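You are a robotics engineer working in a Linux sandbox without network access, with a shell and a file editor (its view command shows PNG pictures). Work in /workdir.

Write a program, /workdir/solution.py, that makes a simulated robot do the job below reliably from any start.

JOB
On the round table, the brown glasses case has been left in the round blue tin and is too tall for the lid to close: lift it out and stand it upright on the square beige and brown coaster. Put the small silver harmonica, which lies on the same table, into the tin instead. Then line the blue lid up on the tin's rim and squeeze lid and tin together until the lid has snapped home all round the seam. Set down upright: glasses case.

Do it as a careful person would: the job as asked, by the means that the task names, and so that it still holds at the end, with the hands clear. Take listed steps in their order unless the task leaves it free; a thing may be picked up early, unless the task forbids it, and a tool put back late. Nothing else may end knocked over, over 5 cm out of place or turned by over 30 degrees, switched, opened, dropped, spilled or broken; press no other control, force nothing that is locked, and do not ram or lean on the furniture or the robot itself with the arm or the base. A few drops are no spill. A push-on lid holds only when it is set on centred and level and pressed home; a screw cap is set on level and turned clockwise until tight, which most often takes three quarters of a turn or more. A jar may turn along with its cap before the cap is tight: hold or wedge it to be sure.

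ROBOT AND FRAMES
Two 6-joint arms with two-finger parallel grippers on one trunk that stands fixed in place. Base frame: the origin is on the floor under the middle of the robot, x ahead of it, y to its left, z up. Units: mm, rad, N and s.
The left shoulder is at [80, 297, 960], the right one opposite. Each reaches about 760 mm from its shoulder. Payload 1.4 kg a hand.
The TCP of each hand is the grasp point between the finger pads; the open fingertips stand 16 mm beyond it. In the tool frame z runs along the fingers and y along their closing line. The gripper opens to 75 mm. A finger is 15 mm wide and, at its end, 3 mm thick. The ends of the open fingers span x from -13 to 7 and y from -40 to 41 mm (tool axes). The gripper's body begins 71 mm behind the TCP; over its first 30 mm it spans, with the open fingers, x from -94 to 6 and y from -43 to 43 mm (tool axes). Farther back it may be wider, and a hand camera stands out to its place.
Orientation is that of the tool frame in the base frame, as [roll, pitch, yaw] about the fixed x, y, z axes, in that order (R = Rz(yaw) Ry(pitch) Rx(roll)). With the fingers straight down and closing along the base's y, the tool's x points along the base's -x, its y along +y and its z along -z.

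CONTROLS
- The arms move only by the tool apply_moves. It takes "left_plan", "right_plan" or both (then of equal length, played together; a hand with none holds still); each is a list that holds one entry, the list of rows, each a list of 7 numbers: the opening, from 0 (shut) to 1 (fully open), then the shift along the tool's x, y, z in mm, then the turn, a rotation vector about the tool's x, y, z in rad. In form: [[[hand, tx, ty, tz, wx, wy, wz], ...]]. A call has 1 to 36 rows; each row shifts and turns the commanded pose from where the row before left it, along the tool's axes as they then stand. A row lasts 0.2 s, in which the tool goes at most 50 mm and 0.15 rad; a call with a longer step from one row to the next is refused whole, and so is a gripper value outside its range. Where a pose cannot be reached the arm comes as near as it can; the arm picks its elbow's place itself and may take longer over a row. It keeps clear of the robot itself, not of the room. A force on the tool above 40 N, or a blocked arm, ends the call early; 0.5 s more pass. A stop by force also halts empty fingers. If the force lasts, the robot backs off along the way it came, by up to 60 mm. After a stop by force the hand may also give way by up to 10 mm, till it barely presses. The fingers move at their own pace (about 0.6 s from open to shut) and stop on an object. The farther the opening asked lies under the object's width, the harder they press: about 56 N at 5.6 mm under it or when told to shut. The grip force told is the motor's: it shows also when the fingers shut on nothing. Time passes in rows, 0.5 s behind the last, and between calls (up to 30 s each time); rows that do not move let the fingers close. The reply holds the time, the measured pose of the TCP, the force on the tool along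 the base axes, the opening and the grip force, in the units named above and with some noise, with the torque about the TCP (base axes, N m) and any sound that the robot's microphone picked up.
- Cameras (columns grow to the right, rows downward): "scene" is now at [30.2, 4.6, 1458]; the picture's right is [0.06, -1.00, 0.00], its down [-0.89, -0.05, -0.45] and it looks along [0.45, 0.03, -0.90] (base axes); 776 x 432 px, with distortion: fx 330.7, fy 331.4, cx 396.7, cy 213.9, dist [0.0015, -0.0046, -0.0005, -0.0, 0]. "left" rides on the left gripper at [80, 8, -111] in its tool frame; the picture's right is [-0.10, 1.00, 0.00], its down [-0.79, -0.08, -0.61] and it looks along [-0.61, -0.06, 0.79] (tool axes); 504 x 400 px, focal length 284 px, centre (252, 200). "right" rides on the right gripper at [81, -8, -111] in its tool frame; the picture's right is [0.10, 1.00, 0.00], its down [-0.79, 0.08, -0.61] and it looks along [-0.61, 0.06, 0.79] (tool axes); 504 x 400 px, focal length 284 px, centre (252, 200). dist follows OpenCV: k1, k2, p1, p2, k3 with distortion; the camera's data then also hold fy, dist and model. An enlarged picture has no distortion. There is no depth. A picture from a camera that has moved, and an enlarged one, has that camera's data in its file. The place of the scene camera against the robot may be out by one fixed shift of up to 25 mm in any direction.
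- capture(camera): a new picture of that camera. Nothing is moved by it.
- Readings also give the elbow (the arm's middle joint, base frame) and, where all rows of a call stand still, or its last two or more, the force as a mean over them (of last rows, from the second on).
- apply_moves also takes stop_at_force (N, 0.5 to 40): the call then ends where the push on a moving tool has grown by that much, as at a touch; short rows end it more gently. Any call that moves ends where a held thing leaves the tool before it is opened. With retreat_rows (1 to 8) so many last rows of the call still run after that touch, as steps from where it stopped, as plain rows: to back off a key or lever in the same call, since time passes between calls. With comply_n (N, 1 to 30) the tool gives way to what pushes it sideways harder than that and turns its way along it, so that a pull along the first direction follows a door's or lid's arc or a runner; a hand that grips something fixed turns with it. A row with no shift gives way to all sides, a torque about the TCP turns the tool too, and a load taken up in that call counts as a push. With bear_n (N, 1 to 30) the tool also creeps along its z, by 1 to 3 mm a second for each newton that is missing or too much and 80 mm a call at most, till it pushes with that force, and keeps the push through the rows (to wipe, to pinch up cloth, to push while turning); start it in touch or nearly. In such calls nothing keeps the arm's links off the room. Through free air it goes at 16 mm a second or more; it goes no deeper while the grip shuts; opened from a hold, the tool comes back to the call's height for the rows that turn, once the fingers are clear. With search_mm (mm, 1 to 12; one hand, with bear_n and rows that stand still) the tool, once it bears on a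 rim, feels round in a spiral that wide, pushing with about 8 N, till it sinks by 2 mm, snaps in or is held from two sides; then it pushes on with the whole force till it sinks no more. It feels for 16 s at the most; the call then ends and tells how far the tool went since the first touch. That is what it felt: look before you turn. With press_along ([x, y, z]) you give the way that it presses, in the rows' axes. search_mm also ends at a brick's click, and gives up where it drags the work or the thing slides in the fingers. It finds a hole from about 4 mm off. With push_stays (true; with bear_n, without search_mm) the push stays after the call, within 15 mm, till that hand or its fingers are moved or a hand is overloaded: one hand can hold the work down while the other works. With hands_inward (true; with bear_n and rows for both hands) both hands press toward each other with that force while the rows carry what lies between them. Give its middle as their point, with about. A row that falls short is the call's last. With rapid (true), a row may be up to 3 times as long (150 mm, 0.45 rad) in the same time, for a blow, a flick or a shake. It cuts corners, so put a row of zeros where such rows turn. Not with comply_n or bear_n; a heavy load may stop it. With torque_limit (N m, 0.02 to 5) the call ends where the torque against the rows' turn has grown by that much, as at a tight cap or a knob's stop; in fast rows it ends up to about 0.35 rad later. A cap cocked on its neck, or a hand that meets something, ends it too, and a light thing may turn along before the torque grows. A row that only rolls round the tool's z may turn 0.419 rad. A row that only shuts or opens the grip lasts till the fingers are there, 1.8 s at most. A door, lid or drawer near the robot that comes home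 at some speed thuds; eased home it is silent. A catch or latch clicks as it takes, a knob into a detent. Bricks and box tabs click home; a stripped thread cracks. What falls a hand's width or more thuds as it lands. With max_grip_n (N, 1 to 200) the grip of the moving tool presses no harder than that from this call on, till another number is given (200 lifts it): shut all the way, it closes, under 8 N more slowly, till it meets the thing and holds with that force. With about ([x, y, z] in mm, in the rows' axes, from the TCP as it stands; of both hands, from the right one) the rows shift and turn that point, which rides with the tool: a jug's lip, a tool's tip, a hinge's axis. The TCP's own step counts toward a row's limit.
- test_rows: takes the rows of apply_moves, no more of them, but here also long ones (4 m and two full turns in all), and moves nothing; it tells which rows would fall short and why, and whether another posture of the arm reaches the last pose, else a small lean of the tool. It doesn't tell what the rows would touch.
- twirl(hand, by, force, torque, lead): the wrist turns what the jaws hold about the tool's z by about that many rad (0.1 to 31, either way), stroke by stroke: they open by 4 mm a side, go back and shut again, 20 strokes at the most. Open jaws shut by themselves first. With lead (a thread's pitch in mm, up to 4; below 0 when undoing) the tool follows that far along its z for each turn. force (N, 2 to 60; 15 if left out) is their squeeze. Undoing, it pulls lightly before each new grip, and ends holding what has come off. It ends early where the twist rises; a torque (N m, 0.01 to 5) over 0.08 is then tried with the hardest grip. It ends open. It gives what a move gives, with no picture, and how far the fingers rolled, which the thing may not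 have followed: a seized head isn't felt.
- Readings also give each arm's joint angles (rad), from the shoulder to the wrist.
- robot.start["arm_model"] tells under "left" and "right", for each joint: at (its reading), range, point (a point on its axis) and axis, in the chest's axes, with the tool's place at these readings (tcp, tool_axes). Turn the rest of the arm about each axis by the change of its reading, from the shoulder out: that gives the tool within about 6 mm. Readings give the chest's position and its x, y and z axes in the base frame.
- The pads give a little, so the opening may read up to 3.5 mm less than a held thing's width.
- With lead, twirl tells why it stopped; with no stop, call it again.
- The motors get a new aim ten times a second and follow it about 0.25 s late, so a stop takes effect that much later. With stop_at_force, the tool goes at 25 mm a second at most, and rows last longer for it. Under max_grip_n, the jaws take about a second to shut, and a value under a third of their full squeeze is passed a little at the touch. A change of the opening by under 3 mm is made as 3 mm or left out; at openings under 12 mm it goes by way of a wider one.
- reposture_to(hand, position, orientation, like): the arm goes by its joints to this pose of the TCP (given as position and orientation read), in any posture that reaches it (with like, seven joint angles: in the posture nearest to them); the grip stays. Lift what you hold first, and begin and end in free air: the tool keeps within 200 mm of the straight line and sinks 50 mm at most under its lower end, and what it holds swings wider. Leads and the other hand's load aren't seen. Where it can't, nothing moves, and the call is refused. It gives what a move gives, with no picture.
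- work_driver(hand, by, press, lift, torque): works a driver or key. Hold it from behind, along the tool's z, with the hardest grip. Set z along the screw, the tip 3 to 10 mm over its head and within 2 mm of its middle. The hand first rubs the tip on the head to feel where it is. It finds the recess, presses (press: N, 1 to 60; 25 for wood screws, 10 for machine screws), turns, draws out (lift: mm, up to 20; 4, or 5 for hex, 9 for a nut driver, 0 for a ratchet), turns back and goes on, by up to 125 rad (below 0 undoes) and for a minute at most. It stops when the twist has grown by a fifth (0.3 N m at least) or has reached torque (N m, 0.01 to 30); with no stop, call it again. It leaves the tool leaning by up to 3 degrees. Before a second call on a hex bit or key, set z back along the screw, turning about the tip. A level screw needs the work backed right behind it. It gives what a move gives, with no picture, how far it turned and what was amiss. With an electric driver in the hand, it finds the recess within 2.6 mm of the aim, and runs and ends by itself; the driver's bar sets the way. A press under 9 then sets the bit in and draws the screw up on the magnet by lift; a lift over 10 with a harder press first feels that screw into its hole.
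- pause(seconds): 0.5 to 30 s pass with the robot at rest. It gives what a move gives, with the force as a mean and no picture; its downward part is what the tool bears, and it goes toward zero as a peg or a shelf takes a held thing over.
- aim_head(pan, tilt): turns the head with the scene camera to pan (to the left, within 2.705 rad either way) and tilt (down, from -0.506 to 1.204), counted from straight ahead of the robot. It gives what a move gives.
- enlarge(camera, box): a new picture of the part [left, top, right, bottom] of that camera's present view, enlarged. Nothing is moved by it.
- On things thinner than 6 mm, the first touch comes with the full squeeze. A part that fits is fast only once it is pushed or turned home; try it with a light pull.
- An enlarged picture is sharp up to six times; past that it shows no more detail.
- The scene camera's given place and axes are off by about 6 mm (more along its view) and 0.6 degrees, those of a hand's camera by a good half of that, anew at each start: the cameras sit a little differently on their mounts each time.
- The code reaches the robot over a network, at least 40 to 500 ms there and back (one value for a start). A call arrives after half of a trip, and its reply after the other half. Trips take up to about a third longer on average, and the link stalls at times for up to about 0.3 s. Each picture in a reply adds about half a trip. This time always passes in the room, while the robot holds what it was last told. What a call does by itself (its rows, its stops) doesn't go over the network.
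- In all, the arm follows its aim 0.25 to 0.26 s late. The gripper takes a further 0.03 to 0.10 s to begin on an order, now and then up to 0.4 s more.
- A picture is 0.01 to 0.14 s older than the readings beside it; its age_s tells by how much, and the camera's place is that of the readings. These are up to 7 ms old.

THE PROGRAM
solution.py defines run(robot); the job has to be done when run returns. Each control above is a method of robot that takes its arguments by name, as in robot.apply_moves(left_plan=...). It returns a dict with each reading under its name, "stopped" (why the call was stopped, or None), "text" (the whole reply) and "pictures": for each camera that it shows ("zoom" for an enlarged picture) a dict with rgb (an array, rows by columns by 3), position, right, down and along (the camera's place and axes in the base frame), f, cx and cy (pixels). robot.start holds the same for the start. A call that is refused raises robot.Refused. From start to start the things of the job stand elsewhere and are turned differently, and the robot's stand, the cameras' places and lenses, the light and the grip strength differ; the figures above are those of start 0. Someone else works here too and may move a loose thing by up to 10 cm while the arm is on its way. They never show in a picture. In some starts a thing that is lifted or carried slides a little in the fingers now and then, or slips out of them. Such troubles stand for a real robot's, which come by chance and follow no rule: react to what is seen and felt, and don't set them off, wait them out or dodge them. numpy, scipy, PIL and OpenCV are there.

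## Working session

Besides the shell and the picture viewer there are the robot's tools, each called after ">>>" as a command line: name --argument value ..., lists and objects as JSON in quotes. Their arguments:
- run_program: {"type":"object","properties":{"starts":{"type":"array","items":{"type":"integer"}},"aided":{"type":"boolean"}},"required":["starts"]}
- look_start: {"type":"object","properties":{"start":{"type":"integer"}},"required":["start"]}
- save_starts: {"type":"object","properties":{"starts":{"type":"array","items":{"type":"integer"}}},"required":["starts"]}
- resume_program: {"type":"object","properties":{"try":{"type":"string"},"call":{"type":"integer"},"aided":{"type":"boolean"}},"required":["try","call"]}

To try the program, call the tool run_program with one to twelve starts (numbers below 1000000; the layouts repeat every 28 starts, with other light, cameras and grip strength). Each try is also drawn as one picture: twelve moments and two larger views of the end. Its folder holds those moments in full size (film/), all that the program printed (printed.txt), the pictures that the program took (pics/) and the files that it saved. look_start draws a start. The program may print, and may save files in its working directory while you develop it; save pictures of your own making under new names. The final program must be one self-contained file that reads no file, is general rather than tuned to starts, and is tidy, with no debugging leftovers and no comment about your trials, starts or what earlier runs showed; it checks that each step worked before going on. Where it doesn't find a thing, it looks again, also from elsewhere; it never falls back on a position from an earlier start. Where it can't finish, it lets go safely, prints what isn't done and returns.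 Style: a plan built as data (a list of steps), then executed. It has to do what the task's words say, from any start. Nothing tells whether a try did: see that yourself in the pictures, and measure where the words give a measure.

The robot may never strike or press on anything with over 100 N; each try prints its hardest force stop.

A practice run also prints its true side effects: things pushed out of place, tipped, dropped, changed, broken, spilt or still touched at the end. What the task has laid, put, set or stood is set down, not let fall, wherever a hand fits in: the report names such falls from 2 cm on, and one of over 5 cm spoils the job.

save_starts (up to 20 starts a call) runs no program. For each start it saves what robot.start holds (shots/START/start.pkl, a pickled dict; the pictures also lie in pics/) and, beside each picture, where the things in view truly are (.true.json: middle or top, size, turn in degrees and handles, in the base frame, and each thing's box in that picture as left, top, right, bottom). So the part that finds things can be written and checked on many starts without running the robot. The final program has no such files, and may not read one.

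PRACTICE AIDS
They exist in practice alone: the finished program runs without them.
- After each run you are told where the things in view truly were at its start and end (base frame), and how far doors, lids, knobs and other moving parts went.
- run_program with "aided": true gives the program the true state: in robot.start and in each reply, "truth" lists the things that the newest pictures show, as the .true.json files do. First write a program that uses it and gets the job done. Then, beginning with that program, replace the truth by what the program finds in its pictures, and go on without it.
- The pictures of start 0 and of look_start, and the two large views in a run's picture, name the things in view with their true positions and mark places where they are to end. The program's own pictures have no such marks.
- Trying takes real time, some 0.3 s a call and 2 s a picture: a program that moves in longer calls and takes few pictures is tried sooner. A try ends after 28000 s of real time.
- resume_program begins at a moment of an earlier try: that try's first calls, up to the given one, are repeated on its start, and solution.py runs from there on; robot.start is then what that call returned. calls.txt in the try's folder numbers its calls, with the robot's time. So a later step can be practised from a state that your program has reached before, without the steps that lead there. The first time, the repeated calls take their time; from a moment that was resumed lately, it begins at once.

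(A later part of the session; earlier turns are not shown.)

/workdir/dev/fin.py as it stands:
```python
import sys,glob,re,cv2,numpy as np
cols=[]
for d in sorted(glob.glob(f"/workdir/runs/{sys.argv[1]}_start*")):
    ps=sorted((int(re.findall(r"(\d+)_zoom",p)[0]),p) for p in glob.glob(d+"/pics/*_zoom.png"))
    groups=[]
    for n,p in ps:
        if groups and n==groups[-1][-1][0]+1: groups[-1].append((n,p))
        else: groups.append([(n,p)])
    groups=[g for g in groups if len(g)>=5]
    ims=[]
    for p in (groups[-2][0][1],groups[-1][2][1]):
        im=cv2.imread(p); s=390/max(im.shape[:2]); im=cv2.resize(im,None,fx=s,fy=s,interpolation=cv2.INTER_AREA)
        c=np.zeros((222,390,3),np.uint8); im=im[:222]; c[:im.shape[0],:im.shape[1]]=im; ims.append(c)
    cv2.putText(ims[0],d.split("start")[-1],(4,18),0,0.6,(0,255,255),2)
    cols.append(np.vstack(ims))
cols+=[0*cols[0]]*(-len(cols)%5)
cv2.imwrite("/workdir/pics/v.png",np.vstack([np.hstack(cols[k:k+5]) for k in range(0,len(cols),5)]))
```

View /workdir/pics/v8008.png

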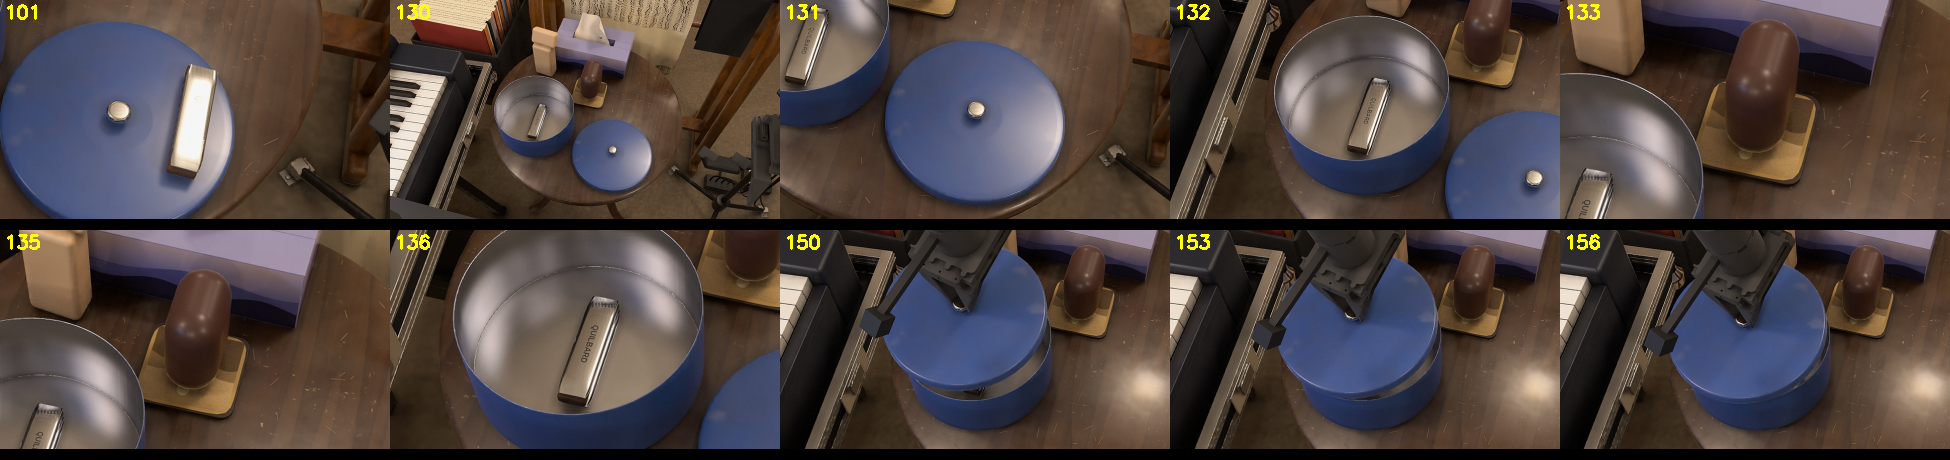

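View /workdir/pics/v.png

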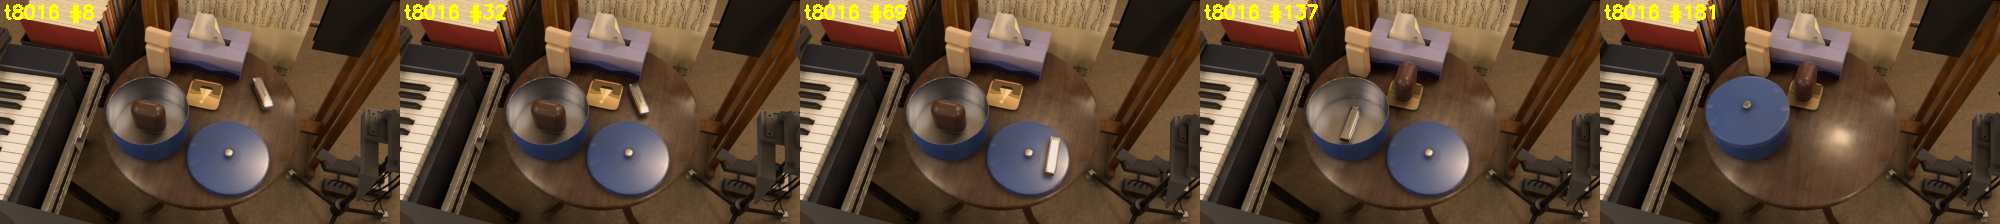

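>>> run_program --starts '[8017,8020,8021,8022,8023,8024,8025,8034,8035]'

```text
start 8017: the program ran to its end; ended at 260 s after 136 calls; force stops 0; side effects: none; picture: runs/033_start8017/film.png
truly, at the start (base frame, mm): glasses case middle [430.0, 230.0, 709.0], turned 90.0 degrees; coaster middle [565.0, 120.0, 662.0], turned 90.0 degrees; harmonica middle [534.0, -59.0, 670.0], turned 75.0 degrees; biscuit tin top [430.0, 230.0, 664.0], turned 90.0 degrees; biscuit tin middle [430.0, 230.0, 702.0], turned 90.0 degrees; lid middle [390.0, 20.0, 677.0], turned 90.0 degrees; controller piano seventh d key middle [290.0, 519.0, 758.0], slid to -0.0 (shut 0.0, open 10.0); controller piano seventh e key middle [315.0, 521.0, 758.0], slid to -0.0 (shut 0.0, open 10.0); controller piano seventh c key middle [264.0, 517.0, 758.0], slid to -0.0 (shut 0.0, open 10.0); controller piano seventh f key middle [335.0, 521.0, 758.0], slid to -0.0 (shut 0.0, open 10.0); controller piano sixth b key middle [245.0, 514.0, 758.0], slid to -0.0 (shut 0.0, open 10.0); controller piano seventh g key middle [360.0, 524.0, 758.0], slid to -0.0 (shut 0.0, open 10.0); controller piano sixth a key middle [220.0, 512.0, 758.0], slid to -0.0 (shut 0.0, open 10.0); controller piano seventh a key middle [385.0, 526.0, 758.0], slid to -0.0 (shut 0.0, open 10.0); controller piano sixth g key middle [195.0, 509.0, 758.0], slid to -0.0 (shut 0.0, open 10.0); stand magnifier middle [620.0, 260.0, 733.0], turned 82.0 degrees
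truly, at the end (base frame, mm): glasses case middle [568.0, 121.0, 710.0], turned 180.0 degrees; coaster middle [565.0, 120.0, 662.0], turned 90.0 degrees; biscuit tin middle [430.0, 230.0, 702.0], turned 90.0 degrees; controller piano sixth b key middle [245.0, 514.0, 758.0], slid to -0.0 (shut 0.0, open 10.0); controller piano sixth a key middle [220.0, 512.0, 758.0], slid to -0.0 (shut 0.0, open 10.0); controller piano seventh c key middle [264.0, 517.0, 758.0], slid to -0.0 (shut 0.0, open 10.0); controller piano sixth a sharp key middle [231.0, 548.0, 770.0], slid to -0.0 (shut 0.0, open 10.0); controller piano sixth g key middle [195.0, 509.0, 758.0], slid to -0.0 (shut 0.0, open 10.0); controller piano sixth g sharp key middle [205.0, 545.0, 770.0], slid to -0.0 (shut 0.0, open 10.0); controller piano seventh c sharp key middle [273.0, 551.0, 770.0], slid to -0.0 (shut 0.0, open 10.0); controller piano seventh d key middle [290.0, 519.0, 758.0], slid to -0.0 (shut 0.0, open 10.0); controller piano sixth f sharp key middle [178.0, 543.0, 770.0], slid to -0.0 (shut 0.0, open 10.0); controller piano sixth f key middle [170.0, 507.0, 758.0], slid to -0.0 (shut 0.0, open 10.0); controller piano seventh d sharp key middle [301.0, 554.0, 770.0], slid to -0.0 (shut 0.0, open 10.0); controller piano seventh e key middle [315.0, 521.0, 758.0], slid to -0.0 (shut 0.0, open 10.0); controller piano sixth e key middle [151.0, 507.0, 758.0], slid to -0.0 (shut 0.0, open 10.0)
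truly, parts that move: controller piano seventh d key slides from 0 (shut) to 10 (open) mm: -0 at the start, -0 to -0 on the way, -0 at the end; controller piano seventh e key slides from 0 (shut) to 10 (open) mm: -0 at the start, -0 to -0 on the way, -0 at the end; controller piano seventh c key slides from 0 (shut) to 10 (open) mm: -0 at the start, -0 to -0 on the way, -0 at the end; controller piano seventh f key slides from 0 (shut) to 10 (open) mm: -0 at the start, -0 to -0 on the way, -0 at the end; controller piano sixth b key slides from 0 (shut) to 10 (open) mm: -0 at the start, -0 to -0 on the way, -0 at the end; controller piano seventh g key slides from 0 (shut) to 10 (open) mm: -0 at the start, -0 to -0 on the way, -0 at the end; controller piano sixth a key slides from 0 (shut) to 10 (open) mm: -0 at the start, -0 to -0 on the way, -0 at the end; controller piano seventh a key slides from 0 (shut) to 10 (open) mm: -0 at the start, -0 to -0 on the way, -0 at the end
Next: bring the harmonica within easy reach of the tin
Next: stand the glasses case on the coaster
Next: lay the harmonica in the tin
Next: line the lid up and press it home
The job is done.

start 8020: the program ran to its end; ended at 213 s after 137 calls; force stops 0; side effects: none; picture: runs/033_start8020/film.png
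truly, at the start (base frame, mm): glasses case middle [480.0, 230.0, 709.0], turned 90.0 degrees; coaster middle [615.0, 120.0, 662.0], turned 90.0 degrees; harmonica middle [590.0, -28.0, 670.0], turned -86.0 degrees; biscuit tin top [480.0, 230.0, 664.0], turned 90.0 degrees; biscuit tin middle [480.0, 230.0, 702.0], turned 90.0 degrees; lid middle [440.0, 20.0, 677.0], turned 90.0 degrees; controller piano sixth a key middle [270.0, 512.0, 758.0], slid to -0.0 (shut 0.0, open 10.0); controller piano sixth b key middle [295.0, 514.0, 758.0], slid to -0.0 (shut 0.0, open 10.0); controller piano sixth g key middle [245.0, 509.0, 758.0], slid to -0.0 (shut 0.0, open 10.0); controller piano seventh c key middle [314.0, 517.0, 758.0], slid to -0.0 (shut 0.0, open 10.0); controller piano sixth f key middle [220.0, 507.0, 758.0], slid to -0.0 (shut 0.0, open 10.0); controller piano seventh d key middle [340.0, 519.0, 758.0], slid to -0.0 (shut 0.0, open 10.0); controller piano sixth e key middle [201.0, 507.0, 758.0], slid to -0.0 (shut 0.0, open 10.0); controller piano seventh e key middle [365.0, 521.0, 758.0], slid to -0.0 (shut 0.0, open 10.0); controller piano sixth d key middle [175.0, 505.0, 758.0], slid to -0.0 (shut 0.0, open 10.0); controller piano seventh f key middle [385.0, 521.0, 758.0], slid to -0.0 (shut 0.0, open 10.0)
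truly, at the end (base frame, mm): glasses case middle [620.0, 117.0, 710.0], turned 180.0 degrees; coaster middle [615.0, 120.0, 662.0], turned 90.0 degrees; biscuit tin middle [480.0, 230.0, 702.0], turned 90.0 degrees; controller piano sixth g key middle [245.0, 509.0, 758.0], slid to -0.0 (shut 0.0, open 10.0); controller piano sixth f key middle [220.0, 507.0, 758.0], slid to -0.0 (shut 0.0, open 10.0); controller piano sixth a key middle [270.0, 512.0, 758.0], slid to -0.0 (shut 0.0, open 10.0); controller piano sixth f sharp key middle [228.0, 543.0, 770.0], slid to -0.0 (shut 0.0, open 10.0); controller piano sixth g sharp key middle [255.0, 545.0, 770.0], slid to -0.0 (shut 0.0, open 10.0); controller piano sixth e key middle [201.0, 507.0, 758.0], slid to -0.0 (shut 0.0, open 10.0); controller piano sixth b key middle [295.0, 514.0, 758.0], slid to -0.0 (shut 0.0, open 10.0); controller piano sixth a sharp key middle [281.0, 548.0, 770.0], slid to -0.0 (shut 0.0, open 10.0); controller piano sixth d sharp key middle [186.0, 539.0, 770.0], slid to -0.0 (shut 0.0, open 10.0); controller piano sixth d key middle [175.0, 505.0, 758.0], slid to -0.0 (shut 0.0, open 10.0); controller piano seventh c key middle [314.0, 517.0, 758.0], slid to -0.0 (shut 0.0, open 10.0); controller piano sixth c sharp key middle [159.0, 537.0, 770.0], slid to -0.0 (shut 0.0, open 10.0); controller piano seventh c sharp key middle [323.0, 552.0, 770.0], slid to -0.0 (shut 0.0, open 10.0)
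truly, parts that move: controller piano sixth a key slides from 0 (shut) to 10 (open) mm: -0 at the start, -0 to -0 on the way, -0 at the end; controller piano sixth b key slides from 0 (shut) to 10 (open) mm: -0 at the start, -0 to -0 on the way, -0 at the end; controller piano sixth g key slides from 0 (shut) to 10 (open) mm: -0 at the start, -0 to -0 on the way, -0 at the end; controller piano seventh c key slides from 0 (shut) to 10 (open) mm: -0 at the start, -0 to -0 on the way, -0 at the end; controller piano sixth f key slides from 0 (shut) to 10 (open) mm: -0 at the start, -0 to -0 on the way, -0 at the end; controller piano seventh d key slides from 0 (shut) to 10 (open) mm: -0 at the start, -0 to -0 on the way, -0 at the end; controller piano sixth e key slides from 0 (shut) to 10 (open) mm: -0 at the start, -0 to -0 on the way, -0 at the end; controller piano seventh e key slides from 0 (shut) to 10 (open) mm: -0 at the start, -0 to -0 on the way, -0 at the end
Next: bring the harmonica within easy reach of the tin
Next: stand the glasses case on the coaster
Next: lay the harmonica in the tin
Next: line the lid up and press it home
The job is done.

start 8021: the program ran to its end; ended at 223 s after 137 calls; force stops 0; side effects: none; picture: runs/033_start8021/film.png
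truly, at the start (base frame, mm): glasses case middle [480.0, 230.0, 709.0], turned 90.0 degrees; coaster middle [615.0, 120.0, 662.0], turned 90.0 degrees; harmonica middle [609.0, -67.0, 670.0], turned -9.0 degrees; biscuit tin top [480.0, 230.0, 664.0], turned 90.0 degrees; biscuit tin middle [480.0, 230.0, 702.0], turned 90.0 degrees; controller piano seventh d key middle [340.0, 519.0, 758.0], slid to -0.0 (shut 0.0, open 10.0); controller piano seventh c key middle [314.0, 516.0, 758.0], slid to -0.0 (shut 0.0, open 10.0); controller piano sixth b key middle [296.0, 514.0, 758.0], slid to -0.0 (shut 0.0, open 10.0); controller piano seventh e key middle [366.0, 521.0, 758.0], slid to -0.0 (shut 0.0, open 10.0); controller piano seventh f key middle [385.0, 521.0, 758.0], slid to -0.0 (shut 0.0, open 10.0); controller piano sixth a key middle [270.0, 511.0, 758.0], slid to -0.0 (shut 0.0, open 10.0); controller piano seventh g key middle [410.0, 524.0, 758.0], slid to -0.0 (shut 0.0, open 10.0); controller piano sixth g key middle [245.0, 509.0, 758.0], slid to -0.0 (shut 0.0, open 10.0); controller piano seventh a key middle [435.0, 526.0, 758.0], slid to -0.0 (shut 0.0, open 10.0); controller piano sixth f key middle [220.0, 507.0, 758.0], slid to -0.0 (shut 0.0, open 10.0); controller piano seventh c sharp key middle [323.0, 551.0, 770.0], slid to -0.0 (shut 0.0, open 10.0)
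truly, at the end (base frame, mm): glasses case middle [616.0, 119.0, 710.0], turned 179.0 degrees; coaster middle [615.0, 120.0, 662.0], turned 90.0 degrees; biscuit tin middle [480.0, 230.0, 702.0], turned 90.0 degrees; controller piano sixth g key middle [245.0, 509.0, 758.0], slid to -0.0 (shut 0.0, open 10.0); controller piano sixth f key middle [220.0, 507.0, 758.0], slid to -0.0 (shut 0.0, open 10.0); controller piano sixth a key middle [270.0, 511.0, 758.0], slid to -0.0 (shut 0.0, open 10.0); controller piano sixth f sharp key middle [228.0, 543.0, 770.0], slid to -0.0 (shut 0.0, open 10.0); controller piano sixth g sharp key middle [255.0, 545.0, 770.0], slid to -0.0 (shut 0.0, open 10.0); controller piano sixth e key middle [201.0, 507.0, 758.0], slid to -0.0 (shut 0.0, open 10.0); controller piano sixth b key middle [296.0, 514.0, 758.0], slid to -0.0 (shut 0.0, open 10.0); controller piano sixth a sharp key middle [281.0, 548.0, 770.0], slid to -0.0 (shut 0.0, open 10.0); controller piano sixth d sharp key middle [186.0, 539.0, 770.0], slid to -0.0 (shut 0.0, open 10.0); controller piano sixth d key middle [176.0, 504.0, 758.0], slid to -0.0 (shut 0.0, open 10.0); controller piano seventh c key middle [314.0, 516.0, 758.0], slid to -0.0 (shut 0.0, open 10.0); controller piano sixth c sharp key middle [159.0, 537.0, 770.0], slid to -0.0 (shut 0.0, open 10.0); controller piano seventh c sharp key middle [323.0, 551.0, 770.0], slid to -0.0 (shut 0.0, open 10.0)
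truly, parts that move: controller piano seventh d key slides from 0 (shut) to 10 (open) mm: -0 at the start, -0 to -0 on the way, -0 at the end; controller piano seventh c key slides from 0 (shut) to 10 (open) mm: -0 at the start, -0 to -0 on the way, -0 at the end; controller piano sixth b key slides from 0 (shut) to 10 (open) mm: -0 at the start, -0 to -0 on the way, -0 at the end; controller piano seventh e key slides from 0 (shut) to 10 (open) mm: -0 at the start, -0 to -0 on the way, -0 at the end; controller piano seventh f key slides from 0 (shut) to 10 (open) mm: -0 at the start, -0 to -0 on the way, -0 at the end; controller piano sixth a key slides from 0 (shut) to 10 (open) mm: -0 at the start, -0 to -0 on the way, -0 at the end; controller piano seventh g key slides from 0 (shut) to 10 (open) mm: -0 at the start, -0 to -0 on the way, -0 at the end; controller piano sixth g key slides from 0 (shut) to 10 (open) mm: -0 at the start, -0 to -0 on the way, -0 at the end
Next: bring the harmonica within easy reach of the tin
Next: stand the glasses case on the coaster
Next: lay the harmonica in the tin
Next: line the lid up and press it home
The job is done.

start 8022: the program ran to its end; ended at 255 s after 165 calls; force stops 0; side effects: none; picture: runs/033_start8022/film.png
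truly, at the start (base frame, mm): glasses case middle [380.0, 230.0, 709.0], turned 90.0 degrees; coaster middle [515.0, 120.0, 662.0], turned 90.0 degrees; harmonica middle [535.0, -25.0, 670.0], turned 69.0 degrees; biscuit tin top [380.0, 230.0, 664.0], turned 90.0 degrees; biscuit tin middle [380.0, 230.0, 702.0], turned 90.0 degrees; lid middle [340.0, 20.0, 677.0], turned 90.0 degrees; controller piano seventh f key middle [285.0, 521.0, 758.0], slid to -0.0 (shut 0.0, open 10.0); controller piano seventh e key middle [265.0, 521.0, 758.0], slid to -0.0 (shut 0.0, open 10.0); controller piano seventh d key middle [240.0, 519.0, 758.0], slid to -0.0 (shut 0.0, open 10.0); controller piano seventh g key middle [310.0, 524.0, 758.0], slid to -0.0 (shut 0.0, open 10.0); controller piano seventh c key middle [214.0, 517.0, 758.0], slid to -0.0 (shut 0.0, open 10.0); controller piano seventh a key middle [335.0, 526.0, 758.0], slid to -0.0 (shut 0.0, open 10.0); controller piano sixth b key middle [195.0, 514.0, 758.0], slid to -0.0 (shut 0.0, open 10.0); controller piano seventh b key middle [360.0, 528.0, 758.0], slid to -0.0 (shut 0.0, open 10.0); controller piano sixth a key middle [170.0, 512.0, 758.0], slid to -0.0 (shut 0.0, open 10.0); controller piano seventh d sharp key middle [251.0, 554.0, 770.0], slid to -0.0 (shut 0.0, open 10.0)
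truly, at the end (base frame, mm): glasses case middle [516.0, 120.0, 710.0], turned -180.0 degrees; coaster middle [515.0, 120.0, 662.0], turned 90.0 degrees; biscuit tin middle [380.0, 230.0, 702.0], turned 90.0 degrees; controller piano seventh d key middle [240.0, 519.0, 758.0], slid to -0.0 (shut 0.0, open 10.0); controller piano seventh c key middle [214.0, 517.0, 758.0], slid to -0.0 (shut 0.0, open 10.0); controller piano seventh e key middle [265.0, 521.0, 758.0], slid to -0.0 (shut 0.0, open 10.0); controller piano sixth b key middle [195.0, 514.0, 758.0], slid to -0.0 (shut 0.0, open 10.0); controller piano seventh f key middle [285.0, 521.0, 758.0], slid to -0.0 (shut 0.0, open 10.0); controller piano seventh c sharp key middle [223.0, 551.0, 770.0], slid to -0.0 (shut 0.0, open 10.0); controller piano seventh d sharp key middle [251.0, 554.0, 770.0], slid to -0.0 (shut 0.0, open 10.0); mixer main knob middle [471.0, -383.0, 896.0], turned to 162.0 degrees (shut 0.0, open 270.0); controller piano sixth a key middle [170.0, 512.0, 758.0], slid to -0.0 (shut 0.0, open 10.0); controller piano seventh g key middle [310.0, 524.0, 758.0], slid to -0.0 (shut 0.0, open 10.0); controller piano sixth a sharp key middle [181.0, 548.0, 770.0], slid to -0.0 (shut 0.0, open 10.0); controller piano seventh f sharp key middle [293.0, 558.0, 770.0], slid to -0.0 (shut 0.0, open 10.0); mixer keys level knob middle [448.0, -423.0, 896.0], turned to 162.0 degrees (shut 0.0, open 270.0)
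truly, parts that move: controller piano seventh f key slides from 0 (shut) to 10 (open) mm: -0 at the start, -0 to -0 on the way, -0 at the end; controller piano seventh e key slides from 0 (shut) to 10 (open) mm: -0 at the start, -0 to -0 on the way, -0 at the end; controller piano seventh d key slides from 0 (shut) to 10 (open) mm: -0 at the start, -0 to -0 on the way, -0 at the end; controller piano seventh g key slides from 0 (shut) to 10 (open) mm: -0 at the start, -0 to -0 on the way, -0 at the end; controller piano seventh c key slides from 0 (shut) to 10 (open) mm: -0 at the start, -0 to -0 on the way, -0 at the end; controller piano seventh a key slides from 0 (shut) to 10 (open) mm: -0 at the start, -0 to -0 on the way, -0 at the end; controller piano sixth b key slides from 0 (shut) to 10 (open) mm: -0 at the start, -0 to -0 on the way, -0 at the end; controller piano seventh b key slides from 0 (shut) to 10 (open) mm: -0 at the start, -0 to -0 on the way, -0 at the end
Next: bring the harmonica within easy reach of the tin
Next: stand the glasses case on the coaster
Next: lay the harmonica in the tin
Next: line the lid up and press it home
Trouble: the lid slipped out of the fingers
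Next: line the lid up and press it home
The job is done.

start 8023: the program ran to its end; ended at 208 s after 143 calls; force stops 0; side effects: none; picture: runs/033_start8023/film.png
truly, at the start (base frame, mm): glasses case middle [430.0, 230.0, 709.0], turned 90.0 degrees; coaster middle [565.0, 120.0, 662.0], turned 90.0 degrees; harmonica middle [580.0, -68.0, 670.0], turned 76.0 degrees; biscuit tin top [430.0, 230.0, 664.0], turned 90.0 degrees; biscuit tin middle [430.0, 230.0, 702.0], turned 90.0 degrees; lid middle [390.0, 20.0, 677.0], turned 90.0 degrees; controller piano seventh c key middle [264.0, 517.0, 758.0], slid to -0.0 (shut 0.0, open 10.0); controller piano sixth b key middle [245.0, 514.0, 758.0], slid to -0.0 (shut 0.0, open 10.0); controller piano seventh d key middle [290.0, 519.0, 758.0], slid to -0.0 (shut 0.0, open 10.0); controller piano seventh e key middle [315.0, 521.0, 758.0], slid to -0.0 (shut 0.0, open 10.0); controller piano sixth a key middle [220.0, 512.0, 758.0], slid to -0.0 (shut 0.0, open 10.0); controller piano seventh f key middle [335.0, 521.0, 758.0], slid to -0.0 (shut 0.0, open 10.0); controller piano sixth g key middle [195.0, 509.0, 758.0], slid to -0.0 (shut 0.0, open 10.0); controller piano seventh g key middle [360.0, 524.0, 758.0], slid to -0.0 (shut 0.0, open 10.0); controller piano sixth f key middle [170.0, 507.0, 758.0], slid to -0.0 (shut 0.0, open 10.0); controller piano seventh a key middle [385.0, 526.0, 758.0], slid to -0.0 (shut 0.0, open 10.0)
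truly, at the end (base frame, mm): glasses case middle [567.0, 119.0, 710.0], turned 180.0 degrees; coaster middle [565.0, 120.0, 662.0], turned 90.0 degrees; biscuit tin middle [432.0, 230.0, 702.0], turned 90.0 degrees; controller piano sixth b key middle [245.0, 514.0, 758.0], slid to -0.0 (shut 0.0, open 10.0); controller piano sixth a key middle [220.0, 512.0, 758.0], slid to -0.0 (shut 0.0, open 10.0); controller piano seventh c key middle [264.0, 517.0, 758.0], slid to -0.0 (shut 0.0, open 10.0); controller piano sixth a sharp key middle [231.0, 548.0, 770.0], slid to -0.0 (shut 0.0, open 10.0); controller piano sixth g key middle [195.0, 509.0, 758.0], slid to -0.0 (shut 0.0, open 10.0); controller piano seventh d key middle [290.0, 519.0, 758.0], slid to -0.0 (shut 0.0, open 10.0); controller piano sixth g sharp key middle [205.0, 545.0, 770.0], slid to -0.0 (shut 0.0, open 10.0); controller piano seventh c sharp key middle [273.0, 551.0, 770.0], slid to -0.0 (shut 0.0, open 10.0); controller piano sixth f key middle [170.0, 507.0, 758.0], slid to -0.0 (shut 0.0, open 10.0); controller piano sixth f sharp key middle [178.0, 543.0, 770.0], slid to -0.0 (shut 0.0, open 10.0); controller piano seventh e key middle [315.0, 521.0, 758.0], slid to -0.0 (shut 0.0, open 10.0); controller piano seventh d sharp key middle [301.0, 554.0, 770.0], slid to -0.0 (shut 0.0, open 10.0); controller piano sixth e key middle [151.0, 507.0, 758.0], slid to -0.0 (shut 0.0, open 10.0)
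truly, parts that move: controller piano seventh c key slides from 0 (shut) to 10 (open) mm: -0 at the start, -0 to -0 on the way, -0 at the end; controller piano sixth b key slides from 0 (shut) to 10 (open) mm: -0 at the start, -0 to -0 on the way, -0 at the end; controller piano seventh d key slides from 0 (shut) to 10 (open) mm: -0 at the start, -0 to -0 on the way, -0 at the end; controller piano seventh e key slides from 0 (shut) to 10 (open) mm: -0 at the start, -0 to -0 on the way, -0 at the end; controller piano sixth a key slides from 0 (shut) to 10 (open) mm: -0 at the start, -0 to -0 on the way, -0 at the end; controller piano seventh f key slides from 0 (shut) to 10 (open) mm: -0 at the start, -0 to -0 on the way, -0 at the end; controller piano sixth g key slides from 0 (shut) to 10 (open) mm: -0 at the start, -0 to -0 on the way, -0 at the end; controller piano seventh g key slides from 0 (shut) to 10 (open) mm: -0 at the start, -0 to -0 on the way, -0 at the end
Next: bring the harmonica within easy reach of the tin
Next: stand the glasses case on the coaster
Next: lay the harmonica in the tin
Next: line the lid up and press it home
The job is done.

start 8024: the program ran to its end; ended at 251 s after 162 calls; force stops 0; side effects: none; picture: runs/033_start8024/film.png
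truly, at the start (base frame, mm): glasses case middle [480.0, 230.0, 709.0], turned 90.0 degrees; coaster middle [615.0, 120.0, 662.0], turned 90.0 degrees; harmonica middle [618.0, -40.0, 670.0], turned -8.0 degrees; biscuit tin top [480.0, 230.0, 664.0], turned 90.0 degrees; biscuit tin middle [480.0, 230.0, 702.0], turned 90.0 degrees; lid middle [440.0, 20.0, 677.0], turned 90.0 degrees; controller piano sixth b key middle [296.0, 514.0, 758.0], slid to -0.0 (shut 0.0, open 10.0); controller piano seventh c key middle [314.0, 516.0, 758.0], slid to -0.0 (shut 0.0, open 10.0); controller piano sixth a key middle [270.0, 511.0, 758.0], slid to -0.0 (shut 0.0, open 10.0); controller piano seventh d key middle [340.0, 519.0, 758.0], slid to -0.0 (shut 0.0, open 10.0); controller piano sixth g key middle [245.0, 509.0, 758.0], slid to -0.0 (shut 0.0, open 10.0); controller piano seventh e key middle [366.0, 521.0, 758.0], slid to -0.0 (shut 0.0, open 10.0); controller piano sixth f key middle [220.0, 507.0, 758.0], slid to -0.0 (shut 0.0, open 10.0); controller piano seventh f key middle [385.0, 521.0, 758.0], slid to -0.0 (shut 0.0, open 10.0); controller piano sixth e key middle [201.0, 507.0, 758.0], slid to -0.0 (shut 0.0, open 10.0); controller piano sixth a sharp key middle [281.0, 548.0, 770.0], slid to -0.0 (shut 0.0, open 10.0)
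truly, at the end (base frame, mm): glasses case middle [618.0, 118.0, 710.0], turned 179.0 degrees; coaster middle [615.0, 120.0, 662.0], turned 90.0 degrees; biscuit tin middle [480.0, 230.0, 702.0], turned 90.0 degrees; controller piano sixth g key middle [245.0, 509.0, 758.0], slid to -0.0 (shut 0.0, open 10.0); controller piano sixth f key middle [220.0, 507.0, 758.0], slid to -0.0 (shut 0.0, open 10.0); controller piano sixth a key middle [270.0, 511.0, 758.0], slid to -0.0 (shut 0.0, open 10.0); controller piano sixth f sharp key middle [228.0, 543.0, 770.0], slid to -0.0 (shut 0.0, open 10.0); controller piano sixth e key middle [201.0, 507.0, 758.0], slid to -0.0 (shut 0.0, open 10.0); controller piano sixth g sharp key middle [255.0, 545.0, 770.0], slid to -0.0 (shut 0.0, open 10.0); controller piano sixth b key middle [296.0, 514.0, 758.0], slid to -0.0 (shut 0.0, open 10.0); controller piano sixth a sharp key middle [281.0, 548.0, 770.0], slid to -0.0 (shut 0.0, open 10.0); controller piano sixth d sharp key middle [186.0, 539.0, 770.0], slid to -0.0 (shut 0.0, open 10.0); controller piano sixth d key middle [176.0, 504.0, 758.0], slid to -0.0 (shut 0.0, open 10.0); controller piano seventh c key middle [314.0, 516.0, 758.0], slid to -0.0 (shut 0.0, open 10.0); controller piano sixth c sharp key middle [159.0, 537.0, 770.0], slid to -0.0 (shut 0.0, open 10.0); controller piano seventh c sharp key middle [323.0, 551.0, 770.0], slid to -0.0 (shut 0.0, open 10.0)
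truly, parts that move: controller piano sixth b key slides from 0 (shut) to 10 (open) mm: -0 at the start, -0 to -0 on the way, -0 at the end; controller piano seventh c key slides from 0 (shut) to 10 (open) mm: -0 at the start, -0 to -0 on the way, -0 at the end; controller piano sixth a key slides from 0 (shut) to 10 (open) mm: -0 at the start, -0 to -0 on the way, -0 at the end; controller piano seventh d key slides from 0 (shut) to 10 (open) mm: -0 at the start, -0 to -0 on the way, -0 at the end; controller piano sixth g key slides from 0 (shut) to 10 (open) mm: -0 at the start, -0 to -0 on the way, -0 at the end; controller piano seventh e key slides from 0 (shut) to 10 (open) mm: -0 at the start, -0 to -0 on the way, -0 at the end; controller piano sixth f key slides from 0 (shut) to 10 (open) mm: -0 at the start, -0 to -0 on the way, -0 at the end; controller piano seventh f key slides from 0 (shut) to 10 (open) mm: -0 at the start, -0 to -0 on the way, -0 at the end
Next: bring the harmonica within easy reach of the tin
Next: stand the glasses case on the coaster
Trouble: the case slipped out of the fingers
Next: stand the glasses case on the coaster
Next: lay the harmonica in the tin
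Next: line the lid up and press it home
The job is done.

start 8025: the program ran to its end; ended at 172 s after 122 calls; force stops 0; side effects: none; picture: runs/033_start8025/film.png
truly, at the start (base frame, mm): glasses case middle [380.0, 280.0, 709.0], turned 90.0 degrees; coaster middle [515.0, 170.0, 662.0], turned 90.0 degrees; harmonica middle [550.0, 12.0, 670.0], turned 165.0 degrees; biscuit tin top [380.0, 280.0, 664.0], turned 90.0 degrees; biscuit tin middle [380.0, 280.0, 702.0], turned 90.0 degrees; lid middle [340.0, 70.0, 677.0], turned 90.0 degrees; controller piano seventh f key middle [285.0, 571.0, 758.0], slid to -0.0 (shut 0.0, open 10.0); controller piano seventh g key middle [310.0, 574.0, 758.0], slid to -0.0 (shut 0.0, open 10.0); controller piano seventh e key middle [266.0, 571.0, 758.0], slid to -0.0 (shut 0.0, open 10.0); controller piano seventh a key middle [335.0, 576.0, 758.0], slid to -0.0 (shut 0.0, open 10.0); controller piano seventh d key middle [240.0, 569.0, 758.0], slid to -0.0 (shut 0.0, open 10.0); controller piano seventh b key middle [360.0, 578.0, 758.0], slid to -0.0 (shut 0.0, open 10.0); controller piano seventh c key middle [214.0, 566.0, 758.0], slid to -0.0 (shut 0.0, open 10.0); controller piano sixth b key middle [196.0, 564.0, 758.0], slid to -0.0 (shut 0.0, open 10.0); controller piano seventh f sharp key middle [293.0, 607.0, 770.0], slid to -0.0 (shut 0.0, open 10.0); controller piano seventh g sharp key middle [319.0, 610.0, 770.0], slid to -0.0 (shut 0.0, open 10.0)
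truly, at the end (base frame, mm): glasses case middle [515.0, 170.0, 710.0], turned 91.0 degrees; coaster middle [515.0, 170.0, 662.0], turned 90.0 degrees; biscuit tin middle [380.0, 280.0, 702.0], turned 90.0 degrees; mixer gain knob middle [425.0, -413.0, 896.0], turned to 108.0 degrees (shut 0.0, open 270.0); mixer spare plug middle [470.0, -407.0, 945.0], turned 60.0 degrees; mixer out plug middle [524.0, -332.0, 941.0], turned 60.0 degrees; mixer mic plug middle [455.0, -433.0, 945.0], turned 60.0 degrees; controller piano seventh d key middle [240.0, 569.0, 758.0], slid to -0.0 (shut 0.0, open 10.0); controller piano seventh c key middle [214.0, 566.0, 758.0], slid to -0.0 (shut 0.0, open 10.0); controller piano seventh e key middle [266.0, 571.0, 758.0], slid to -0.0 (shut 0.0, open 10.0); controller piano sixth b key middle [196.0, 564.0, 758.0], slid to -0.0 (shut 0.0, open 10.0); controller piano seventh f key middle [285.0, 571.0, 758.0], slid to -0.0 (shut 0.0, open 10.0); controller piano sixth a key middle [170.0, 561.0, 758.0], slid to -0.0 (shut 0.0, open 10.0); controller piano seventh g key middle [310.0, 574.0, 758.0], slid to -0.0 (shut 0.0, open 10.0); controller piano seventh c sharp key middle [223.0, 601.0, 770.0], slid to -0.0 (shut 0.0, open 10.0); controller piano seventh d sharp key middle [251.0, 604.0, 770.0], slid to -0.0 (shut 0.0, open 10.0)
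truly, parts that move: controller piano seventh f key slides from 0 (shut) to 10 (open) mm: -0 at the start, -0 to -0 on the way, -0 at the end; controller piano seventh g key slides from 0 (shut) to 10 (open) mm: -0 at the start, -0 to -0 on the way, -0 at the end; controller piano seventh e key slides from 0 (shut) to 10 (open) mm: -0 at the start, -0 to -0 on the way, -0 at the end; controller piano seventh a key slides from 0 (shut) to 10 (open) mm: -0 at the start, -0 to -0 on the way, -0 at the end; controller piano seventh d key slides from 0 (shut) to 10 (open) mm: -0 at the start, -0 to -0 on the way, -0 at the end; controller piano seventh b key slides from 0 (shut) to 10 (open) mm: -0 at the start, -0 to -0 on the way, -0 at the end; controller piano seventh c key slides from 0 (shut) to 10 (open) mm: -0 at the start, -0 to -0 on the way, -0 at the end; controller piano sixth b key slides from 0 (shut) to 10 (open) mm: -0 at the start, -0 to -0 on the way, -0 at the end
Next: stand the glasses case on the coaster
Next: lay the harmonica in the tin
Next: line the lid up and press it home
The job is done.

start 8034: the program ran to its end; ended at 213 s after 140 calls; force stops 0; side effects: none; picture: runs/033_start8034/film.png
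truly, at the start (base frame, mm): glasses case middle [480.0, 280.0, 709.0], turned 90.0 degrees; coaster middle [615.0, 170.0, 662.0], turned 90.0 degrees; harmonica middle [659.0, 15.0, 670.0], turned 22.0 degrees; biscuit tin top [480.0, 280.0, 664.0], turned 90.0 degrees; biscuit tin middle [480.0, 280.0, 702.0], turned 90.0 degrees; controller piano seventh c key middle [314.0, 567.0, 758.0], slid to -0.0 (shut 0.0, open 10.0); controller piano sixth b key middle [295.0, 564.0, 758.0], slid to -0.0 (shut 0.0, open 10.0); controller piano seventh d key middle [340.0, 569.0, 758.0], slid to -0.0 (shut 0.0, open 10.0); controller piano sixth a key middle [270.0, 562.0, 758.0], slid to -0.0 (shut 0.0, open 10.0); controller piano seventh e key middle [365.0, 571.0, 758.0], slid to -0.0 (shut 0.0, open 10.0); lid middle [440.0, 70.0, 677.0], turned 90.0 degrees; controller piano seventh f key middle [384.0, 571.0, 758.0], slid to -0.0 (shut 0.0, open 10.0); controller piano sixth g key middle [245.0, 559.0, 758.0], slid to -0.0 (shut 0.0, open 10.0); controller piano seventh g key middle [410.0, 574.0, 758.0], slid to -0.0 (shut 0.0, open 10.0); controller piano sixth f key middle [220.0, 557.0, 758.0], slid to -0.0 (shut 0.0, open 10.0); controller piano seventh c sharp key middle [323.0, 602.0, 770.0], slid to -0.0 (shut 0.0, open 10.0)
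truly, at the end (base frame, mm): glasses case middle [617.0, 170.0, 710.0], turned 179.0 degrees; coaster middle [615.0, 170.0, 662.0], turned 90.0 degrees; biscuit tin middle [480.0, 280.0, 702.0], turned 90.0 degrees; controller piano sixth g key middle [245.0, 559.0, 758.0], slid to -0.0 (shut 0.0, open 10.0); controller piano sixth f key middle [220.0, 557.0, 758.0], slid to -0.0 (shut 0.0, open 10.0); controller piano sixth a key middle [270.0, 562.0, 758.0], slid to -0.0 (shut 0.0, open 10.0); controller piano sixth e key middle [201.0, 557.0, 758.0], slid to -0.0 (shut 0.0, open 10.0); controller piano sixth b key middle [295.0, 564.0, 758.0], slid to -0.0 (shut 0.0, open 10.0); controller piano sixth d key middle [175.0, 555.0, 758.0], slid to -0.0 (shut 0.0, open 10.0); controller piano sixth f sharp key middle [228.0, 593.0, 770.0], slid to -0.0 (shut 0.0, open 10.0); controller piano sixth g sharp key middle [255.0, 595.0, 770.0], slid to -0.0 (shut 0.0, open 10.0); controller piano seventh c key middle [314.0, 567.0, 758.0], slid to -0.0 (shut 0.0, open 10.0); controller piano sixth d sharp key middle [186.0, 589.0, 770.0], slid to -0.0 (shut 0.0, open 10.0); controller piano sixth a sharp key middle [281.0, 598.0, 770.0], slid to -0.0 (shut 0.0, open 10.0); controller piano sixth c key middle [150.0, 552.0, 758.0], slid to -0.0 (shut 0.0, open 10.0); controller piano sixth c sharp key middle [159.0, 587.0, 770.0], slid to -0.0 (shut 0.0, open 10.0)
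truly, parts that move: controller piano seventh c key slides from 0 (shut) to 10 (open) mm: -0 at the start, -0 to -0 on the way, -0 at the end; controller piano sixth b key slides from 0 (shut) to 10 (open) mm: -0 at the start, -0 to -0 on the way, -0 at the end; controller piano seventh d key slides from 0 (shut) to 10 (open) mm: -0 at the start, -0 to -0 on the way, -0 at the end; controller piano sixth a key slides from 0 (shut) to 10 (open) mm: -0 at the start, -0 to -0 on the way, -0 at the end; controller piano seventh e key slides from 0 (shut) to 10 (open) mm: -0 at the start, -0 to -0 on the way, -0 at the end; controller piano seventh f key slides from 0 (shut) to 10 (open) mm: -0 at the start, -0 to -0 on the way, -0 at the end; controller piano sixth g key slides from 0 (shut) to 10 (open) mm: -0 at the start, -0 to -0 on the way, -0 at the end; controller piano seventh g key slides from 0 (shut) to 10 (open) mm: -0 at the start, -0 to -0 on the way, -0 at the end
Next: bring the harmonica within easy reach of the tin
Next: stand the glasses case on the coaster
Next: lay the harmonica in the tin
Next: line the lid up and press it home
The job is done.

start 8035: the program ran to its end; ended at 194 s after 126 calls; force stops 0; side effects: none; picture: runs/033_start8035/film.png
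truly, at the start (base frame, mm): glasses case middle [380.0, 230.0, 709.0], turned 90.0 degrees; coaster middle [515.0, 120.0, 662.0], turned 90.0 degrees; harmonica middle [601.0, -44.0, 670.0], turned 130.0 degrees; biscuit tin top [380.0, 230.0, 664.0], turned 90.0 degrees; biscuit tin middle [380.0, 230.0, 702.0], turned 90.0 degrees; lid middle [340.0, 20.0, 677.0], turned 90.0 degrees; stand magnifier middle [570.0, 260.0, 733.0], turned 82.0 degrees; controller piano seventh a key middle [335.0, 526.0, 758.0], slid to -0.0 (shut 0.0, open 10.0); controller piano seventh b key middle [360.0, 528.0, 758.0], slid to -0.0 (shut 0.0, open 10.0); controller piano seventh g key middle [310.0, 524.0, 758.0], slid to -0.0 (shut 0.0, open 10.0); controller piano seventh f key middle [285.0, 521.0, 758.0], slid to -0.0 (shut 0.0, open 10.0); controller piano seventh e key middle [265.0, 521.0, 758.0], slid to -0.0 (shut 0.0, open 10.0); controller piano eighth c key middle [380.0, 539.0, 758.0], slid to -0.0 (shut 0.0, open 10.0); controller piano seventh d key middle [240.0, 519.0, 758.0], slid to -0.0 (shut 0.0, open 10.0); controller piano seventh a sharp key middle [346.0, 562.0, 770.0], slid to -0.0 (shut 0.0, open 10.0); controller piano seventh g sharp key middle [319.0, 560.0, 770.0], slid to -0.0 (shut 0.0, open 10.0)
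truly, at the end (base frame, mm): glasses case middle [515.0, 121.0, 710.0], turned 90.0 degrees; coaster middle [515.0, 120.0, 662.0], turned 90.0 degrees; biscuit tin middle [380.0, 230.0, 702.0], turned 90.0 degrees; controller piano seventh d key middle [240.0, 519.0, 758.0], slid to -0.0 (shut 0.0, open 10.0); controller piano seventh c key middle [214.0, 517.0, 758.0], slid to -0.0 (shut 0.0, open 10.0); controller piano seventh e key middle [265.0, 521.0, 758.0], slid to -0.0 (shut 0.0, open 10.0); controller piano sixth b key middle [195.0, 514.0, 758.0], slid to -0.0 (shut 0.0, open 10.0); controller piano seventh f key middle [285.0, 521.0, 758.0], slid to -0.0 (shut 0.0, open 10.0); controller piano seventh c sharp key middle [223.0, 551.0, 770.0], slid to -0.0 (shut 0.0, open 10.0); controller piano seventh d sharp key middle [251.0, 554.0, 770.0], slid to -0.0 (shut 0.0, open 10.0); controller piano sixth a key middle [170.0, 512.0, 758.0], slid to -0.0 (shut 0.0, open 10.0); controller piano seventh g key middle [310.0, 524.0, 758.0], slid to -0.0 (shut 0.0, open 10.0); controller piano sixth a sharp key middle [181.0, 548.0, 770.0], slid to -0.0 (shut 0.0, open 10.0); controller piano seventh f sharp key middle [293.0, 558.0, 770.0], slid to -0.0 (shut 0.0, open 10.0); controller piano seventh a key middle [335.0, 526.0, 758.0], slid to -0.0 (shut 0.0, open 10.0); controller piano seventh g sharp key middle [319.0, 560.0, 770.0], slid to -0.0 (shut 0.0, open 10.0)
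truly, parts that move: controller piano seventh a key slides from 0 (shut) to 10 (open) mm: -0 at the start, -0 to -0 on the way, -0 at the end; controller piano seventh b key slides from 0 (shut) to 10 (open) mm: -0 at the start, -0 to -0 on the way, -0 at the end; controller piano seventh g key slides from 0 (shut) to 10 (open) mm: -0 at the start, -0 to -0 on the way, -0 at the end; controller piano seventh f key slides from 0 (shut) to 10 (open) mm: -0 at the start, -0 to -0 on the way, -0 at the end; controller piano seventh e key slides from 0 (shut) to 10 (open) mm: -0 at the start, -0 to -0 on the way, -0 at the end; controller piano eighth c key slides from 0 (shut) to 10 (open) mm: -0 at the start, -0 to -0 on the way, -0 at the end; controller piano seventh d key slides from 0 (shut) to 10 (open) mm: -0 at the start, -0 to -0 on the way, -0 at the end; controller piano seventh a sharp key slides from 0 (shut) to 10 (open) mm: -0 at the start, -0 to -0 on the way, -0 at the end
Next: bring the harmonica within easy reach of the tin
Trouble: the harmonica is not where it was
Next: stand the glasses case on the coaster
Next: lay the harmonica in the tin
Next: line the lid up and press it home
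The job is done.
```

```bash
cd /workdir/dev && sed -i 's/groups=\[g for g in groups if len(g)>=5\]/groups=[g for g in groups if len(g)>=4]/' fin.py && python3 fin.py 033 && cp /workdir/pics/v.png /workdir/pics/fin033.png
python3 - <<'E'
import glob,re,cv2,numpy as np
rows=[]
for s in (8022,8024,8035):
    d=f"/workdir/runs/033_start{s}"
    ps=sorted((int(re.findall(r"(\d+)_zoom",p)[0]),p) for p in glob.glob(d+"/pics/*_zoom.png"))
    groups=[]
    for n,p in ps:
        if groups and n==groups[-1][-1][0]+1: groups[-1].append((n,p))
        else: groups.append([(n,p)])
    groups=[g for g in groups if len(g)>=4]
    ims=[]
    for k,g in enumerate(groups[:6]):
        n,p=g[3] if k==0 and len(g)>=8 else g[0]
        im=cv2.imread(p); sc=330/max(im.shape[:2]); im=cv2.resize(im,None,fx=sc,fy=sc,interpolation=cv2.INTER_AREA)
        c=np.zeros((190,330,3),np.uint8); im=im[:190]; c[:im.shape[0],:im.shape[1]]=im
        cv2.putText(c,f"{s} #{n}",(4,18),0,0.6,(0,255,255),2); ims.append(c)
    ims+=[0*ims[0]]*(6-len(ims)); rows.append(np.hstack(ims))
cv2.imwrite("/workdir/pics/seq033.png",np.vstack(rows))
E
grep -il "snap" /workdir/runs/03[123]_start*/calls.txt | wc -l; grep -i -m3 "snap\|click\|thud" /workdir/runs/033_start8022/calls.txt | cut -c1-300
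```

```text
0
```

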